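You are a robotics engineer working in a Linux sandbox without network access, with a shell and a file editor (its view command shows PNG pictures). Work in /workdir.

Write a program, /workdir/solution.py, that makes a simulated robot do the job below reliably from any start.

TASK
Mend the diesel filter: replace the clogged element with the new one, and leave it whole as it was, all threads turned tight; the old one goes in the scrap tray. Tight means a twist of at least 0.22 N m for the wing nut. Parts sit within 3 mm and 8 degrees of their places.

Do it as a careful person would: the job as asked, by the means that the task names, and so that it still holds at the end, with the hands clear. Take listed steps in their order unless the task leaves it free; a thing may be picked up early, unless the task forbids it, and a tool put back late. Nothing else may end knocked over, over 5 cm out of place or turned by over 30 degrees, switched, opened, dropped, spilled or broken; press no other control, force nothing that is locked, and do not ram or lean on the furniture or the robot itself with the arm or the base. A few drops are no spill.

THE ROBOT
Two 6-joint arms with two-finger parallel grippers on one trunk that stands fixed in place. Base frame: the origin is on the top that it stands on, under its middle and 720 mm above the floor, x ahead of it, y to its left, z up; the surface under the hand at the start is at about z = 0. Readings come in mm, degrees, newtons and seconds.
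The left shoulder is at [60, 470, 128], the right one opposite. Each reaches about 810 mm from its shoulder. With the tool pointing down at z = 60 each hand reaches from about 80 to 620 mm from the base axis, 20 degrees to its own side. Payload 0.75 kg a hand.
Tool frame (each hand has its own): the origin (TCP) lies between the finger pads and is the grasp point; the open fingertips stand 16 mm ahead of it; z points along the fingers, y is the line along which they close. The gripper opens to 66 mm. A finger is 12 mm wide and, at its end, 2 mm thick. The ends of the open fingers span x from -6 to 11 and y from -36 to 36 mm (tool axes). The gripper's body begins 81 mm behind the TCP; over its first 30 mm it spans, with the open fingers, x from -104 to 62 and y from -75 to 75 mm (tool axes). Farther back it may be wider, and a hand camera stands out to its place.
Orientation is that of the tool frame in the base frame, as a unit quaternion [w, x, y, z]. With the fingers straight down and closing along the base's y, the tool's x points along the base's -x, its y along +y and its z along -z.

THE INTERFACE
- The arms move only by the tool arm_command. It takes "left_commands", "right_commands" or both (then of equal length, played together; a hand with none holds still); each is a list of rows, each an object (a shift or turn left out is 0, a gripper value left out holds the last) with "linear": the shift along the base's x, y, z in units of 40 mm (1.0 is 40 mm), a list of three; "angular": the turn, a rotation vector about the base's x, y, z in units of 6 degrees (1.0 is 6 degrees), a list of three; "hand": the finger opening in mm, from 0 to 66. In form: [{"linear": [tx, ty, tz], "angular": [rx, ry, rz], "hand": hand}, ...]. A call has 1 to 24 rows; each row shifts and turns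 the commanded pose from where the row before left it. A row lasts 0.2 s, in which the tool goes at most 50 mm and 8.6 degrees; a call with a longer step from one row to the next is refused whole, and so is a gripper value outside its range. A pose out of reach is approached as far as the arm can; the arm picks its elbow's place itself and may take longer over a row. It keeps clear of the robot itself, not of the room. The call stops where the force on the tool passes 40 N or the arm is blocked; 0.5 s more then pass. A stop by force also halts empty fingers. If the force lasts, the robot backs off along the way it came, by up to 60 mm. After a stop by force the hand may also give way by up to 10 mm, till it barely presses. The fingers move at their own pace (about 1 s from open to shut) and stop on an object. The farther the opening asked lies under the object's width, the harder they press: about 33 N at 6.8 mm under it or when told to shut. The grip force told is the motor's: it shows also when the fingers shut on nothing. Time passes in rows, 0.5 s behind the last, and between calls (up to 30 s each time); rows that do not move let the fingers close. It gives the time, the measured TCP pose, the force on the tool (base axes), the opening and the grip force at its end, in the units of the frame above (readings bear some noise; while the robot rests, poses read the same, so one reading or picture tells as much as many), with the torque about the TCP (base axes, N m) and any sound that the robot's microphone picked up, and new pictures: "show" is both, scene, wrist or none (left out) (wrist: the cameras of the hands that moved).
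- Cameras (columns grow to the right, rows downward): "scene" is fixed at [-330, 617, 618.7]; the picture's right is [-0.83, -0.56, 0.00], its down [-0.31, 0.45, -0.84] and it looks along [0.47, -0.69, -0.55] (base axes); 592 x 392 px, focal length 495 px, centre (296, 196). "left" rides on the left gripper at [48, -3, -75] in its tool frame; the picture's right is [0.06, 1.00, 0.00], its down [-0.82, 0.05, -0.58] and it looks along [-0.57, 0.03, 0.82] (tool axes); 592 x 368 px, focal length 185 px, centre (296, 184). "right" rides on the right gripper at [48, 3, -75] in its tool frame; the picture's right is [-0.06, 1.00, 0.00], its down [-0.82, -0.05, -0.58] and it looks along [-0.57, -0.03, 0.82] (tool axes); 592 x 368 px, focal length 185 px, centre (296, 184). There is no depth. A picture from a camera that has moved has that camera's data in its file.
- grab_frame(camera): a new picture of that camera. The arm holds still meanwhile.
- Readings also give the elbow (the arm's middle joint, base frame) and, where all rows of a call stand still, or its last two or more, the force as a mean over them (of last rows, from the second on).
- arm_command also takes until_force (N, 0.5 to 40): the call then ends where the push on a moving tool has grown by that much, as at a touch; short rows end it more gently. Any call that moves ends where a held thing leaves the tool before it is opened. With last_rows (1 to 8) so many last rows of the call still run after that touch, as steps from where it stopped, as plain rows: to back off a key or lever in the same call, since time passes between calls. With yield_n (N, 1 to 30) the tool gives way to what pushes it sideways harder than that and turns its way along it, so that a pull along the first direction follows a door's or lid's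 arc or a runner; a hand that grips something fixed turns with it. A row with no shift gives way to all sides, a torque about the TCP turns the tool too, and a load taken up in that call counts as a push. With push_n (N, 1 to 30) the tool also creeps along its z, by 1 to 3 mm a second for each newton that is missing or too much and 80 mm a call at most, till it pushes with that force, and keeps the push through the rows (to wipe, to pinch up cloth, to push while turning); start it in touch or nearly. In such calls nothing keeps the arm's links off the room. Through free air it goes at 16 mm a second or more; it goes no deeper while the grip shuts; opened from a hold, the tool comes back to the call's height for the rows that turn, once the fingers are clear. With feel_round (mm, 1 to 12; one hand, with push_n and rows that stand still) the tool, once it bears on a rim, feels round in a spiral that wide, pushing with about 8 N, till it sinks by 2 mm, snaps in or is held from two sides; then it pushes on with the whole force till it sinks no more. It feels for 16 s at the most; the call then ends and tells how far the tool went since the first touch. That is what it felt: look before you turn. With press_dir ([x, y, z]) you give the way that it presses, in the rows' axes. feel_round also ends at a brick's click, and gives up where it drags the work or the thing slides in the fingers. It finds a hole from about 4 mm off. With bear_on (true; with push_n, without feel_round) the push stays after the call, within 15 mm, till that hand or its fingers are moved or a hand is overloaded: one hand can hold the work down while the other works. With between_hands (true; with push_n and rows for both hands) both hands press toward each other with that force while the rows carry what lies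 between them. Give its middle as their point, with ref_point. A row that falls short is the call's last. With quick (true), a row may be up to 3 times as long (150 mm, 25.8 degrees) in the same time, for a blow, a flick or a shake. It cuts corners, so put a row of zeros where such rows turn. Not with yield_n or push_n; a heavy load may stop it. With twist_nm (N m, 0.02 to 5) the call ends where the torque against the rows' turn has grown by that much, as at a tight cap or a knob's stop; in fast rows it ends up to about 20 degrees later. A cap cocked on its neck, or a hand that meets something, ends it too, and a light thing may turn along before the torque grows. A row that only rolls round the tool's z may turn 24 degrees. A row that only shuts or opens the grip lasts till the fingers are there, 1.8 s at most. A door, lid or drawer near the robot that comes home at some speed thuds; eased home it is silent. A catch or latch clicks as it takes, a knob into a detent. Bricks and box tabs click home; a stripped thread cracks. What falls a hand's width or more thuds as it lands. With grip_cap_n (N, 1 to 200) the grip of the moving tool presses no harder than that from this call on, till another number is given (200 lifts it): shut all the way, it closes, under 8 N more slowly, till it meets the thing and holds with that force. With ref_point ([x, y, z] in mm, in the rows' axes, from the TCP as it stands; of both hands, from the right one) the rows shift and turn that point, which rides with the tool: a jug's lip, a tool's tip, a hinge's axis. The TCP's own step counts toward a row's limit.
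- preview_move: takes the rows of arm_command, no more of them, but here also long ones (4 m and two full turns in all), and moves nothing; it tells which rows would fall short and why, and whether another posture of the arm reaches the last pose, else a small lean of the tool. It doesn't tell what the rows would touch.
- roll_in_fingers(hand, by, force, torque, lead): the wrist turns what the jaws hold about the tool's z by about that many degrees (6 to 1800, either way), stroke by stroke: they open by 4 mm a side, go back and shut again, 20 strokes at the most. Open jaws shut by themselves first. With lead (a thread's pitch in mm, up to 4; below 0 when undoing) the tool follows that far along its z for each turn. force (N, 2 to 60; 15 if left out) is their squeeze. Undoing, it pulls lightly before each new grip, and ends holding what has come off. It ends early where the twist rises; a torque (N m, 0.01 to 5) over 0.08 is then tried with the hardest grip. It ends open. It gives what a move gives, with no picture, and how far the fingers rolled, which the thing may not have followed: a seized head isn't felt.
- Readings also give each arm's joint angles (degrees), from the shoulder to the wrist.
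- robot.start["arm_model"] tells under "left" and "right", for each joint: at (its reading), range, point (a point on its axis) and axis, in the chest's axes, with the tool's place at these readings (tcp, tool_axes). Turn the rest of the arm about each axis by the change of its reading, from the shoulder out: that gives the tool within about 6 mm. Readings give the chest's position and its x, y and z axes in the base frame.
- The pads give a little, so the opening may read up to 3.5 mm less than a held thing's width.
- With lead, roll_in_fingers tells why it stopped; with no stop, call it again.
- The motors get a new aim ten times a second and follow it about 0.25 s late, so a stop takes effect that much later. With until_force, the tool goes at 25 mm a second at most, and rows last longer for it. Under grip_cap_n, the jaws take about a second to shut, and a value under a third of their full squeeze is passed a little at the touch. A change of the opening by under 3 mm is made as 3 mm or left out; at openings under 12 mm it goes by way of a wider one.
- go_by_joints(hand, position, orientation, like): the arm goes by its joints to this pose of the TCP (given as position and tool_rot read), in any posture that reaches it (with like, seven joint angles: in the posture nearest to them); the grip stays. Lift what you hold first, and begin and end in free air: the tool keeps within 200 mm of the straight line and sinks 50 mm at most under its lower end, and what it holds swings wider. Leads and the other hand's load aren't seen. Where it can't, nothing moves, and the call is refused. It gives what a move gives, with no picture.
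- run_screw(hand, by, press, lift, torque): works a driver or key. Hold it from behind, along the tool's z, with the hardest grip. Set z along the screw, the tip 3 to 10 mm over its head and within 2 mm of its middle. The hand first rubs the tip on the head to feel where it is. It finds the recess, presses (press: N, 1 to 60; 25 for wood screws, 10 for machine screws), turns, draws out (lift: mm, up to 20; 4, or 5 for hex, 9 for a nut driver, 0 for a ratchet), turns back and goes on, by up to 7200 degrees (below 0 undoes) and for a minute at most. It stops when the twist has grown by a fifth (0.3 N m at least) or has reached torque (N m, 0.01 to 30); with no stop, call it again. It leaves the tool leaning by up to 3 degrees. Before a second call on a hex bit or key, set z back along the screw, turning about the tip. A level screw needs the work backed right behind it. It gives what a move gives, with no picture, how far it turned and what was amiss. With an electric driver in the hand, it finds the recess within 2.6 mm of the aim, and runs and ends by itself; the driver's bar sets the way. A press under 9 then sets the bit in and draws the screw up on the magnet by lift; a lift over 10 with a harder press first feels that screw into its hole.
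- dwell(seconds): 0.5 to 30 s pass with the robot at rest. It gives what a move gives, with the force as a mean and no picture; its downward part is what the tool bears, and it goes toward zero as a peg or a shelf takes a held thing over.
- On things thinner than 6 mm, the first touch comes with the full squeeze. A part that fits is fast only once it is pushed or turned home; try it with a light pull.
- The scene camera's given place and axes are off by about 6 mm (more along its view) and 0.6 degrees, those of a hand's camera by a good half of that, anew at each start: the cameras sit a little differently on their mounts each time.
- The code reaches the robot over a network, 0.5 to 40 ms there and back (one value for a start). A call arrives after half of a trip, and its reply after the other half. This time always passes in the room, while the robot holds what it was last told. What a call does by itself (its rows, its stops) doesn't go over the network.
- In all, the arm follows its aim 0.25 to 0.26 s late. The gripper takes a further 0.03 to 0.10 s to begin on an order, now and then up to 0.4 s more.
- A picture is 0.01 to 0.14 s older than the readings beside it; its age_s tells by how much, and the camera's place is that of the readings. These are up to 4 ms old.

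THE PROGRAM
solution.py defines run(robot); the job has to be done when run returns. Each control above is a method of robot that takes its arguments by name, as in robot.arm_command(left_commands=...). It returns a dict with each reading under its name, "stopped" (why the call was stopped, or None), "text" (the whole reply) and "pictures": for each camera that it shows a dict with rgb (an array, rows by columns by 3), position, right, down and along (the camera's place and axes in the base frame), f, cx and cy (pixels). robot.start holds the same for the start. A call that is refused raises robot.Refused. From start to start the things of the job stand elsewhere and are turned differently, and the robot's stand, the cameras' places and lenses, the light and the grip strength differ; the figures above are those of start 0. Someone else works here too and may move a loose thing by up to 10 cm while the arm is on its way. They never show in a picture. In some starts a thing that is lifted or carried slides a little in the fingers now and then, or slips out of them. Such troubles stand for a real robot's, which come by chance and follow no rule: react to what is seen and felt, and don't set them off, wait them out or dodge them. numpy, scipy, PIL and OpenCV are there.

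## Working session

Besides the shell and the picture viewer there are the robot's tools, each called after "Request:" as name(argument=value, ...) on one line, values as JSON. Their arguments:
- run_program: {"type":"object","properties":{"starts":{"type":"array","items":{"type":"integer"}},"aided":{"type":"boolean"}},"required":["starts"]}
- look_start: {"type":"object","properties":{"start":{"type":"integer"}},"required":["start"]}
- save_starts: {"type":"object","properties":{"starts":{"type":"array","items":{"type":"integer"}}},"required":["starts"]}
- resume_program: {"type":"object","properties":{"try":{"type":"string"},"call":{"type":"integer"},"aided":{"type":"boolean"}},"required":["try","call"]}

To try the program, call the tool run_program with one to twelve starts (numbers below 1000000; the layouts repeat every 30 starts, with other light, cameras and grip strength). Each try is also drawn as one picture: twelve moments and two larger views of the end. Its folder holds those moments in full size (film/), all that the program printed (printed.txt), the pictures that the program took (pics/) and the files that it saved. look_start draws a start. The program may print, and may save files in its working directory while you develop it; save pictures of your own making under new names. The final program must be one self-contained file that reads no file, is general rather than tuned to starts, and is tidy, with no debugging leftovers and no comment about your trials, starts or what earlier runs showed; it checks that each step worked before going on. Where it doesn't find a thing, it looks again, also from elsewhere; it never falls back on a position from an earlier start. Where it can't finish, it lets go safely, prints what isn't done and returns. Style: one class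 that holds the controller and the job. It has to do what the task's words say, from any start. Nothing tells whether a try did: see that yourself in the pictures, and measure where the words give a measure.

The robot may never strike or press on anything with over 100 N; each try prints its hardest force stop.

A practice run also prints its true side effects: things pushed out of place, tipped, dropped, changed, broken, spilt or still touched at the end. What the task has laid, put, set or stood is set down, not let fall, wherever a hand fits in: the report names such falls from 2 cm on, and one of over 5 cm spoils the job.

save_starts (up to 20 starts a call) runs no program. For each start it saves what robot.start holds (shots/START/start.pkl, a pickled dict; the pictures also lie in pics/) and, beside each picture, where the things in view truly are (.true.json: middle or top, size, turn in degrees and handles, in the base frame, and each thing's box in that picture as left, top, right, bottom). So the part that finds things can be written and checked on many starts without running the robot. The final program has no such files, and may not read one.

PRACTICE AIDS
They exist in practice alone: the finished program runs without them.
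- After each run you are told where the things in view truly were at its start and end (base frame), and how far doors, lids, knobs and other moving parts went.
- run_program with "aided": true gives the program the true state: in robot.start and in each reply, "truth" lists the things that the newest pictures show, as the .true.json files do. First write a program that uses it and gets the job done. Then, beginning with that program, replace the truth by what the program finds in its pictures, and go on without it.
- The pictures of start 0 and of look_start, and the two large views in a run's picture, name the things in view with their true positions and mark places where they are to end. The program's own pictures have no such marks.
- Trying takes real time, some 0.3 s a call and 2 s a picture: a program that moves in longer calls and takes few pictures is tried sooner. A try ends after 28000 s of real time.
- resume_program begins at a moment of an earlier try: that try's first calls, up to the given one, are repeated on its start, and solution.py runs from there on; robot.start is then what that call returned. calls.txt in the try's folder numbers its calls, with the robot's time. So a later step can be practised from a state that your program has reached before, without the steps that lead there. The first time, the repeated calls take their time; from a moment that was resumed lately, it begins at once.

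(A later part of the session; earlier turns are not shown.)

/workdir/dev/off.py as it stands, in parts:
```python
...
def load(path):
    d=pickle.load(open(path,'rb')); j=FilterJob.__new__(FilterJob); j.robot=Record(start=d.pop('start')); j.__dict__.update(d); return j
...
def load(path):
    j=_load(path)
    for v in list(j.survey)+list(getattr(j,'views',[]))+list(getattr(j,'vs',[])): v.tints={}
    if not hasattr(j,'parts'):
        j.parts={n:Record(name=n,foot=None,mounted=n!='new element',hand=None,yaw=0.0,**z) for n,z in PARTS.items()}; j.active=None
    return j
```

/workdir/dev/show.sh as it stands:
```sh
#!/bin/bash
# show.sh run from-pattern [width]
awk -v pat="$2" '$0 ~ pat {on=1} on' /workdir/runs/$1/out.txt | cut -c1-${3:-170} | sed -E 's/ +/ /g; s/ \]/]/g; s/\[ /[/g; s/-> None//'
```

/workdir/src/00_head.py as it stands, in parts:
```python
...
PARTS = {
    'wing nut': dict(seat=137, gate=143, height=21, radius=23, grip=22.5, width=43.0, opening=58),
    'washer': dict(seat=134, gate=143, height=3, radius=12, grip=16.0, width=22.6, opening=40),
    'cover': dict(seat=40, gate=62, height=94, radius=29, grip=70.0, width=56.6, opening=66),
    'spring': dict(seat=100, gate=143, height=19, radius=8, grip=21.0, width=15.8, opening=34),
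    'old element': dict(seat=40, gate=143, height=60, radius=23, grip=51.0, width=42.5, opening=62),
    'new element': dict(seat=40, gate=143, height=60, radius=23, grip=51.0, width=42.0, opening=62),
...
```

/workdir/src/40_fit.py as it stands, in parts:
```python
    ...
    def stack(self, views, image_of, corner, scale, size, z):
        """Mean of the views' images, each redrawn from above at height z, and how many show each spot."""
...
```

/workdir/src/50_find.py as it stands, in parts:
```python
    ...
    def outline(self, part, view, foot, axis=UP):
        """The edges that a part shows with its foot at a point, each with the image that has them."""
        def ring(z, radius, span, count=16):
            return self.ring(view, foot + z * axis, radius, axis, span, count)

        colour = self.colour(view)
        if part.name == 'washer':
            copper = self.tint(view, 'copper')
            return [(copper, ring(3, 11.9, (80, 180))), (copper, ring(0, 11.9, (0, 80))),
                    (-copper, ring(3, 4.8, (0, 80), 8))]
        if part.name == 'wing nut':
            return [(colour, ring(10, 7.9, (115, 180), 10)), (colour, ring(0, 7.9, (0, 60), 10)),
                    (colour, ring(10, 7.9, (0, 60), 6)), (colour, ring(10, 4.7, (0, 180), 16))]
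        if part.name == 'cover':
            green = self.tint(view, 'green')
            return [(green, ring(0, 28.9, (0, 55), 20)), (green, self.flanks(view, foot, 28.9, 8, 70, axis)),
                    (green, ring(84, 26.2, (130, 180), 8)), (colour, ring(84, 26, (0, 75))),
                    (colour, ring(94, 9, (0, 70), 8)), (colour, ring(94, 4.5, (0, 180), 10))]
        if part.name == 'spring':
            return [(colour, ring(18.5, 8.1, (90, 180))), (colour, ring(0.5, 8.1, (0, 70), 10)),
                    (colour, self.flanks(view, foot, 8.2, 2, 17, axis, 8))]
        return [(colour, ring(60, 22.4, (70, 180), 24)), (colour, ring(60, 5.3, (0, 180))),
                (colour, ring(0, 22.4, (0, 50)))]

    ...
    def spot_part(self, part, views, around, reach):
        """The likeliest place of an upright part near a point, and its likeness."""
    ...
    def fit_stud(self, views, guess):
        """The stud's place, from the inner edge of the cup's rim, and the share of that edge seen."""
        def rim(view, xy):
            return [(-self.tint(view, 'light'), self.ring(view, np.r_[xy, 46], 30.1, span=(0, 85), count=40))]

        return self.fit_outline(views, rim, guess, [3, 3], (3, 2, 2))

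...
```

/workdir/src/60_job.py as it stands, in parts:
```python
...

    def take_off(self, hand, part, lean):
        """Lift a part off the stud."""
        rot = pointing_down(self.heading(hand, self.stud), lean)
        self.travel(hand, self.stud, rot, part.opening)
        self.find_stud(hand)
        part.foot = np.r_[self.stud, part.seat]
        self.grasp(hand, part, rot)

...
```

```bash
cd /workdir && dev/show.sh 036_start10 "> mount .new" 150 | grep -v "twist\|turn_nut\|view\|fit_stud" | head -60; dev/show.sh 036_start3 "> mount .new" 150 | grep "sink\|poise\|> mount" | head -40; tail -22 runs/036_start3/out.txt | cut -c1-150
```

```text
> mount (new element) [call 337, 427 s]
 > fetch (left, new element, 8.00) [call 337, 427 s]
 spot_part (new element, [76. 189. 9.], 8) -> ([74.6 190.4 9.], 0.85) 
 fit_part (new element, [74.6 190.4 9.]) -> ([75.03 189.82 9.], 0.79) 
 > grasp (left, new element, R) [call 343, 437 s]
 poise (left, [75.03 189.82 91.], R)  | n8 at [74.63 190.32 91.39] F [-0.1, -0.4, 2.2] w 62.0 g 0 miss [-0.4 0.5 0.39]
 sink (left, 60.00) -> False | n2 at [75.02 190.4 59.74] F [-0.7, -0.7, 2.6] w 62.0 g 0
 shut_on (left, new element)  | n1 at [75.34 190.8 58.14] F [0.4, -2.0, 5.7] w 41.9 g 23
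 > find_tip (left, R) [call 355, 456 s]
 poise (left, [228.38 -32.64 197.21], R)  | n10 at [229.34 -31.82 196.6] F [4.4, -11.5, 3.0] w 41.9 g 23 miss [0.95 0.82 -0.61]
 sink (left, 186.21, 1.00) -> True | n10 at [228.7 -31.83 189.78] F [2.7, -8.6, 1.3] w 41.9 g 23
 poise (left, [227.7 -32.03 197.03], R)  | n8 at [227.52 -31.52 198.67] F [3.6, -10.3, 2.6] w 41.9 g 23 miss [-0.18 0.51 1.64]
 sink (left, 186.03, 1.00) -> False | n13 at [227.5 -31.35 185.88] F [3.2, -11.1, 1.9] w 41.9 g 23
 > slide_home (left, R) [call 403, 500 s]
 sink (left, 99.04, 12) -> False | n8 at [228.28 -31.45 99.34] F [-0.5, -1.7, 1.5] w 41.9 g 23
 sink (left, 84.03, 1.00) -> True | n13 at [227.82 -31.99 88.45] F [1.5, -2.8, 10.0] w 41.9 g 23
 let_go (left)  | n2 at [222.57 -35.26 86.98] F [-2.0, 7.2, -0.6] w 61.7 g 0
 spot_part (new element, [228.87 -33.73 40.], 4) -> ([227.47 -33.73 40.], 0.69) 
> mount (spring) [call 429, 526 s]
 > fetch (right, spring, 0) [call 429, 526 s]
 spot_part (spring, [189.65 -272.53 0.], 8) -> ([191.75 -269.73 0.], 0.71) 
 fit_part (spring, [191.75 -269.73 0.]) -> ([191.38 -271.06 0.], 0.54) 
 > grasp (right, spring, R) [call 435, 535 s]
 poise (right, [191.38 -271.06 41.], R)  | n8 at [191.27 -271.18 40.95] F [1.1, 0.5, 2.0] w 34.4 g 0 miss [-0.12 -0.13 -0.05]
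 sink (right, 21.00) -> False | n2 at [190.99 -272.03 21.39] F [1.0, 0.3, 3.9] w 34.4 g 0
 shut_on (right, spring)  | n1 at [190.49 -272.32 20.9] F [-1.6, -2.3, 3.6] w 15.5 g 23
 > find_tip (right, R) [call 447, 553 s]
 poise (right, [228.98 -34.52 169.], R)  | n4 at [229.27 -34.4 169.3] F [-1.3, -3.8, -0.5] w 15.5 g 23 miss [0.29 0.12 0.3]
 sink (right, 157.99, 1.00) -> False | n11 at [228.81 -33.61 157.81] F [-0.5, 1.4, 1.3] w 15.5 g 23
 > slide_home (right, R) [call 465, 570 s]
 sink (right, 130.99, 12) -> False | n3 at [229.41 -33.55 130.49] F [0.1, 0.6, 2.3] w 15.5 g 23
 sink (right, 115.99, 1.00) -> True | n12 at [229.15 -33.67 120.39] F [1.0, 2.4, 8.8] w 15.5 g 23
 let_go (right)  | n2 at [229.54 -33.39 121.91] F [0.0, -1.2, -0.5] w 33.5 g 0
 spot_part (spring, [228.95 -33.48 100.], 4) -> ([229.65 -30.68 100.], 0.62) 
> mount (cover) [call 485, 587 s]
 > fetch (right, cover, 0.00) [call 485, 587 s]
 spot_part (cover, [335.49 -297.11 0.], 8) -> ([335.49 -297.11 0.], 0.76) 
 fit_part (cover, [335.49 -297.11 0.]) -> ([336.19 -296.55 0.], 0.93) 
 > grasp (right, cover, R) [call 490, 593 s]
 poise (right, [336.19 -296.55 116.], R)  | n10 at [336.06 -296.58 115.4] F [0.4, -0.1, 3.0] w 65.4 g 0 miss [-0.12 -0.04 -0.6]
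 sink (right, 70.00) -> False | n3 at [336.63 -296.48 70.24] F [-0.2, -0.4, 2.6] w 65.4 g 0
 shut_on (right, cover)  | n1 at [336.44 -296.77 69.74] F [0.0, 0.1, 4.9] w 57.0 g 23
 > find_tip (right, R) [call 505, 616 s]
 poise (right, [229.99 -31.73 213.77], R)  | n4 at [230.31 -31.83 214.32] F [3.6, 9.2, 1.5] w 57.0 g 23 miss [0.32 -0.1 0.55]
 sink (right, 142.77, 20) -> False | n5 at [230.86 -32.47 142.51] F [0.8, 2.0, 1.1] w 57.0 g 23
 poise (right, [229.99 -31.73 133.77], R)  | n10 at [230.19 -32.11 134.79] F [1.3, 0.5, 1.7] w 57.0 g 23 miss [0.2 -0.38 1.02]
 sink (right, 122.78, 1.00) -> False | n11 at [230.13 -32.21 122.99] F [-0.6, -2.8, 1.6] w 57.0 g 22
 > slide_home (right, R) [call 538, 649 s]
 sink (right, 116.77, 12) -> False | n1 at [230.46 -31.25 116.59] F [0.8, -1.3, 0.4] w 57.0 g 23
 sink (right, 101.78, 1.00) -> True | n3 at [230.36 -31.34 115.29] F [0.2, -2.3, 8.2] w 57.0 g 23
 poise (right, [230.25 -32.36 118.28], R)  | n8 at [230.15 -33.38 118.58] F [3.9, 7.6, -1.0] w 56.7 g 22 miss [-0.11 -1.02 0.3]
 sink (right, 116.78, 12) -> False | n1 at [230.76 -33.46 117.07] F [0.8, -1.1, 0.8] w 56.7 g 22
 sink (right, 101.78, 1.00) -> True | n12 at [229.7 -32.79 107.96] F [0.0, -2.2, 6.0] w 56.7 g 22
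 let_go (right)  | n2 at [230.09 -32.49 108.32] F [-0.9, -0.4, -0.1] w 66.0 g 0
 spot_part (cover, [228.85 -33.85 40.], 4) -> ([228.85 -32.45 40.], 0.74) 
> mount (washer) [call 569, 677 s]
 > fetch (right, washer, 0) [call 569, 677 s]
 spot_part (washer, [332.8 -166.29 0.], 8) -> ([334.2 -163.49 0.], 0.87) 
 fit_part (washer, [334.2 -163.49 0.]) -> ([334.78 -163.16 0.], 1.00) 
 > grasp (right, washer, R) [call 574, 683 s]
> mount (new element) [call 307, 405 s]
 poise (left, [33.33 212.1 91.], R)  | n4 at [33.53 212.12 91.39] F [0.5, -2.1, 2.3] w 62.2 g 0 miss [0.2 0.02 0.39]
 sink (left, 60.00) -> False | n3 at [32.44 212.15 59.43] F [-0.9, -0.7, 3.4] w 62.2 g 0
 poise (left, [127.42 30.3 197.43], R)  | n8 at [127.8 30.82 196.98] F [0.6, -8.7, 1.5] w 42.7 g 33 miss [0.38 0.52 -0.45]
 sink (left, 186.43, 1.00) -> False | n12 at [128.3 30.94 186.48] F [0.9, -1.7, 2.3] w 42.7 g 33
 sink (left, 99.43, 12) -> False | n8 at [127.66 30.87 99.11] F [-0.4, -0.8, 1.2] w 42.7 g 32
 sink (left, 84.43, 1.00) -> True | n12 at [127.66 30.79 89.51] F [-0.9, 0.6, 8.9] w 42.7 g 33
> mount (spring) [call 371, 477 s]
 poise (right, [225.74 -252.4 41.], R)  | n6 at [225.61 -252.96 40.4] F [-0.2, -0.4, 1.8] w 33.5 g 0 miss [-0.13 -0.56 -0.6]
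 sink (right, 21.00) -> False | n3 at [225.5 -252.52 20.07] F [0.7, 0.2, 1.9] w 33.5 g 0
 poise (right, [127.32 32.66 167.76], R)  | n6 at [127.46 32.67 165.39] F [1.0, 10.5, 1.6] w 15.4 g 33 miss [0.14 0. -2.38]
 sink (right, 156.77, 1.00) -> False | n11 at [127.26 32.72 156.77] F [1.0, 9.5, 2.7] w 15.4 g 33
 sink (right, 129.76, 12) -> False | n3 at [127.01 32.91 129.99] F [0.2, 0.8, 2.2] w 15.4 g 33
 sink (right, 114.76, 1.00) -> True | n13 at [127.02 33.12 120.16] F [-0.4, -0.8, 7.3] w 15.4 g 33
> mount (cover) [call 429, 540 s]
 poise (right, [224.03 -120.38 116.], R)  | n2 at [224.11 -120.46 116.18] F [0.2, 0.2, 3.7] w 65.9 g 0 miss [0.08 -0.08 0.18]
 sink (right, 70.00) -> False | n4 at [224.86 -119.87 69.93] F [0.1, 0.5, 2.1] w 65.9 g 0
 poise (right, [127.66 34.08 214.54], R)  | n2 at [128.02 34.11 212.24] F [1.0, 11.9, 2.4] w 57.3 g 33 miss [0.36 0.03 -2.29]
 sink (right, 143.53, 20) -> False | n4 at [127.83 34.11 141.68] F [-0.7, 1.2, 0.9] w 57.3 g 33
 poise (right, [127.66 34.08 134.54], R)  | n2 at [127.94 34.15 134.55] F [1.7, 8.4, -0.4] w 57.3 g 32 miss [0.28 0.07 0.01]
 sink (right, 123.54, 1.00) -> False | n11 at [127.31 33.03 122.82] F [-0.2, -2.0, 3.0] w 57.3 g 33
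 sink (right, 117.53, 12) -> False | n1 at [127.35 33.8 117.02] F [-0.2, -1.8, 6.3] w 57.3 g 33
 sink (right, 102.53, 1.00) -> True | n2 at [127.36 33.69 116.91] F [-0.5, 1.0, 10.7] w 57.3 g 32
 poise (right, [127.39 33.03 119.91], R)  | n6 at [127.64 33.08 118.8] F [-0.5, 1.1, 1.2] w 57.3 g 33 miss [0.25 0.05 -1.11]
 sink (right, 117.52, 12) -> False | n1 at [127.73 33.07 117.69] F [0.1, 1.2, 1.6] w 57.3 g 33
 sink (right, 102.52, 1.00) -> True | n9 at [127.67 33.22 110.08] F [-0.4, -0.2, 7.4] w 57.3 g 33
> mount (washer) [call 490, 603 s]
 poise (left, [176.16 262.84 25.], R)  | n4 at [176.6 262.81 26.22] F [0.5, -0.4, 1.9] w 39.8 g 0 miss [0.44 -0.03 1.22]
 sink (left, 21.00) -> False | n1 at [176.78 262.53 20.23] F [0.1, -0.7, 2.9] w 39.8 g 0
 sink (left, 11.00) -> True | n5 at [176.57 262.84 15.74] F [0.2, -0.7, 12.7] w 39.8 g 0
 poise (left, [126.96 32.58 164.78], R)  | n4 at [126.82 32.95 165.59] F [0.6, -8.3, 0.9] w 21.1 g 34 miss [-0.14 0.38 0.81]
 sink (left, 153.78, 1.00) -> False | n10 at [127.2 32.97 153.89] F [0.6, -2.7, 2.4] w 21.1 g 33
 sink (left, 160.78, 12) -> False | n0 at [127.2 32.97 153.89] F [0.6, -2.7, 2.4] w 21.1 g 33
 sink (left, 145.78, 1.00) -> True | n4 at [127.39 32.59 150.99] F [-0.1, -1.4, 8.1] w 21.1 g 33
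 poise (left, [212.18 178.7 43.], R)  | n10 at [213.29 178.08 42.41] F [1.1, -1.5, 2.1] w 58.2 g 0 miss [1.11 -0.62 -0.59]
 sink (left, 22.50) -> False | n2 at [212.76 178.62 21.94] F [0.0, -0.8, 2.7] w 58.2 g 0
 poise (left, [127.5 31.64 168.86], R)  | n8 at [127.58 31.71 169.19] F [1.1, -3.6, 2.5] w 42.6 g 33 miss [0.09 0.07 0.33]
 sink (left, 157.86, 1.00) -> True | n6 at [127.38 31.55 163.68] F [0.2, 0.3, 9.9] w 42.6 g 33
 poise (left, [127.06 31.68 165.], R)  | n2 at [126.88 31.23 165.89] F [1.0, -3.8, 3.1] w 57.5 g 0 miss [-0.18 -0.44 0.89]
 poise (left, [127.09 32.14 164.38], R)  | n2 at [127.2 32.23 164.19] F [1.2, -2.4, 1.8] w 58.4 g 0 miss [0.11 0.1 -0.19]
    turn_nut (left, -10.00) -> None | n1 at [126.02  35.35 161.3 ] F [-0.5, 2.3, 9.3] w 43.4 g 33
    twist 0.06 lag 0.02 yaw -28.6 w 43.4 0.06
    turn_nut (left, -10.00) -> None | n1 at [126.02  35.66 161.  ] F [0.3, 3.8, 7.4] w 43.4 g 33
    twist 0.04 lag -0.24 yaw -38.8 w 43.4 0.04
    turn_nut (left, -10.00) -> None | n1 at [126.21  35.76 161.  ] F [0.0, 3.8, 7.9] w 43.4 g 32
    twist 0.06 lag -0.18 yaw -48.8 w 43.4 0.06
    turn_nut (left, -10.00) -> None | n1 at [126.31  35.94 161.  ] F [-0.1, 3.9, 7.9] w 43.4 g 33
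    twist 0.07 lag 0.04 yaw -58.6 w 43.4 0.07
    turn_nut (left, -10.00) -> None | n1 at [126.51  35.94 161.  ] F [-0.3, 4.0, 5.2] w 43.4 g 33
    twist 0.13 lag 0.49 yaw -68.1 w 43.4 0.13
    turn_nut (left, -8.80) -> None | n1 at [127.01  35.95 161.1 ] F [-0.5, 4.5, 4.7] w 43.4 g 33
    twist 0.22 lag 1.05 yaw -76.3 w 43.4 0.22
    turn_nut (left, -5.20) -> None | n1 at [127.11  35.95 161.1 ] F [-0.3, 3.7, 5.7] w 43.4 g 33
    twist 0.31 lag 1.50 yaw -81.1 w 43.4 0.31
    turn_nut (left, -2.50) -> None | n1 at [127.11  35.95 161.1 ] F [-0.5, 3.8, 5.0] w 43.4 g 33
    twist 0.32 lag 1.67 yaw -83.4 w 43.4 0.32
    turn_nut (left, -2.50) -> None | n1 at [127.21  35.95 161.1 ] F [-0.4, 3.8, 5.5] w 43.4 g 34
    twist 0.36 lag 1.92 yaw -85.6 w 43.4 0.36
    let_go (left) -> None | n2 at [127.01  36.65 160.1 ] F [-0.6, 6.9, -1.9] w 58.4 g 0
  screw_on_nut  -> 0.33 
  view 60 call 725 tcp [126.64  36.97 188.7 ] | head [129, 35, 72] y-101 t0; new [130, 35, 70] y160 t0; cover [130, 35, 87] y-101 t0; washer [129, 35,
END 727 862.2
```

```bash
cd /workdir && cat > /tmp/a.py <<'EOF'
exec(open('/workdir/dev/off.py').read())
R={}
for s in (3,15,10,29):
    j=load('runs/036_start%d/state.pkl'%s)
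    for i,v in enumerate(j.views):
        if v.stud is None or v.load or np.linalg.norm(v.tcp[:2]-v.stud)>15 or v.tcp[2]<172: continue
        t=v.stack[-1]; st=j.fit_stud([v],v.stud)[0]
        if not t.startswith(('mount','take_off','fasten','unscrew')): continue
        top=next((n for n in PARTS if n in t),'wing nut')
        if top=='new element': top='old element'
        order=['wing nut','washer','cover','spring','old element']; k=order.index(top)
        R.setdefault((top,'on'),[]).append(j.spot_part(j.parts[top],[v],np.r_[st,j.parts[top].seat],3)[1])
        if k: n=order[k-1]; R.setdefault((n,'off'),[]).append(j.spot_part(j.parts[n],[v],np.r_[st,j.parts[n].seat],3)[1])
for k in sorted(R): print(k,np.sort(R[k]))
EOF
python3 /tmp/a.py
```

```text
('cover', 'off') [0.07 0.08 0.09 0.09 0.1  0.1 ]
('cover', 'on') [0.74 0.74 0.77 0.79 0.79 0.8  0.8 ]
('old element', 'on') [0.66 0.69 0.7  0.73 0.8  0.8 ]
('spring', 'off') [0.02 0.08 0.08 0.08 0.15 0.32]
('spring', 'on') [0.44 0.48 0.55 0.57 0.59 0.62]
('washer', 'off') [0.17 0.18 0.21 0.23 0.24 0.27 0.29]
('washer', 'on') [0.74 0.78 0.8  0.81 0.81 0.83]
('wing nut', 'off') [0.28 0.29 0.31 0.32 0.38 0.4 ]
('wing nut', 'on') [0.62 0.68 0.68 0.7  0.71 0.74 0.74 0.75 0.76 0.77]
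```

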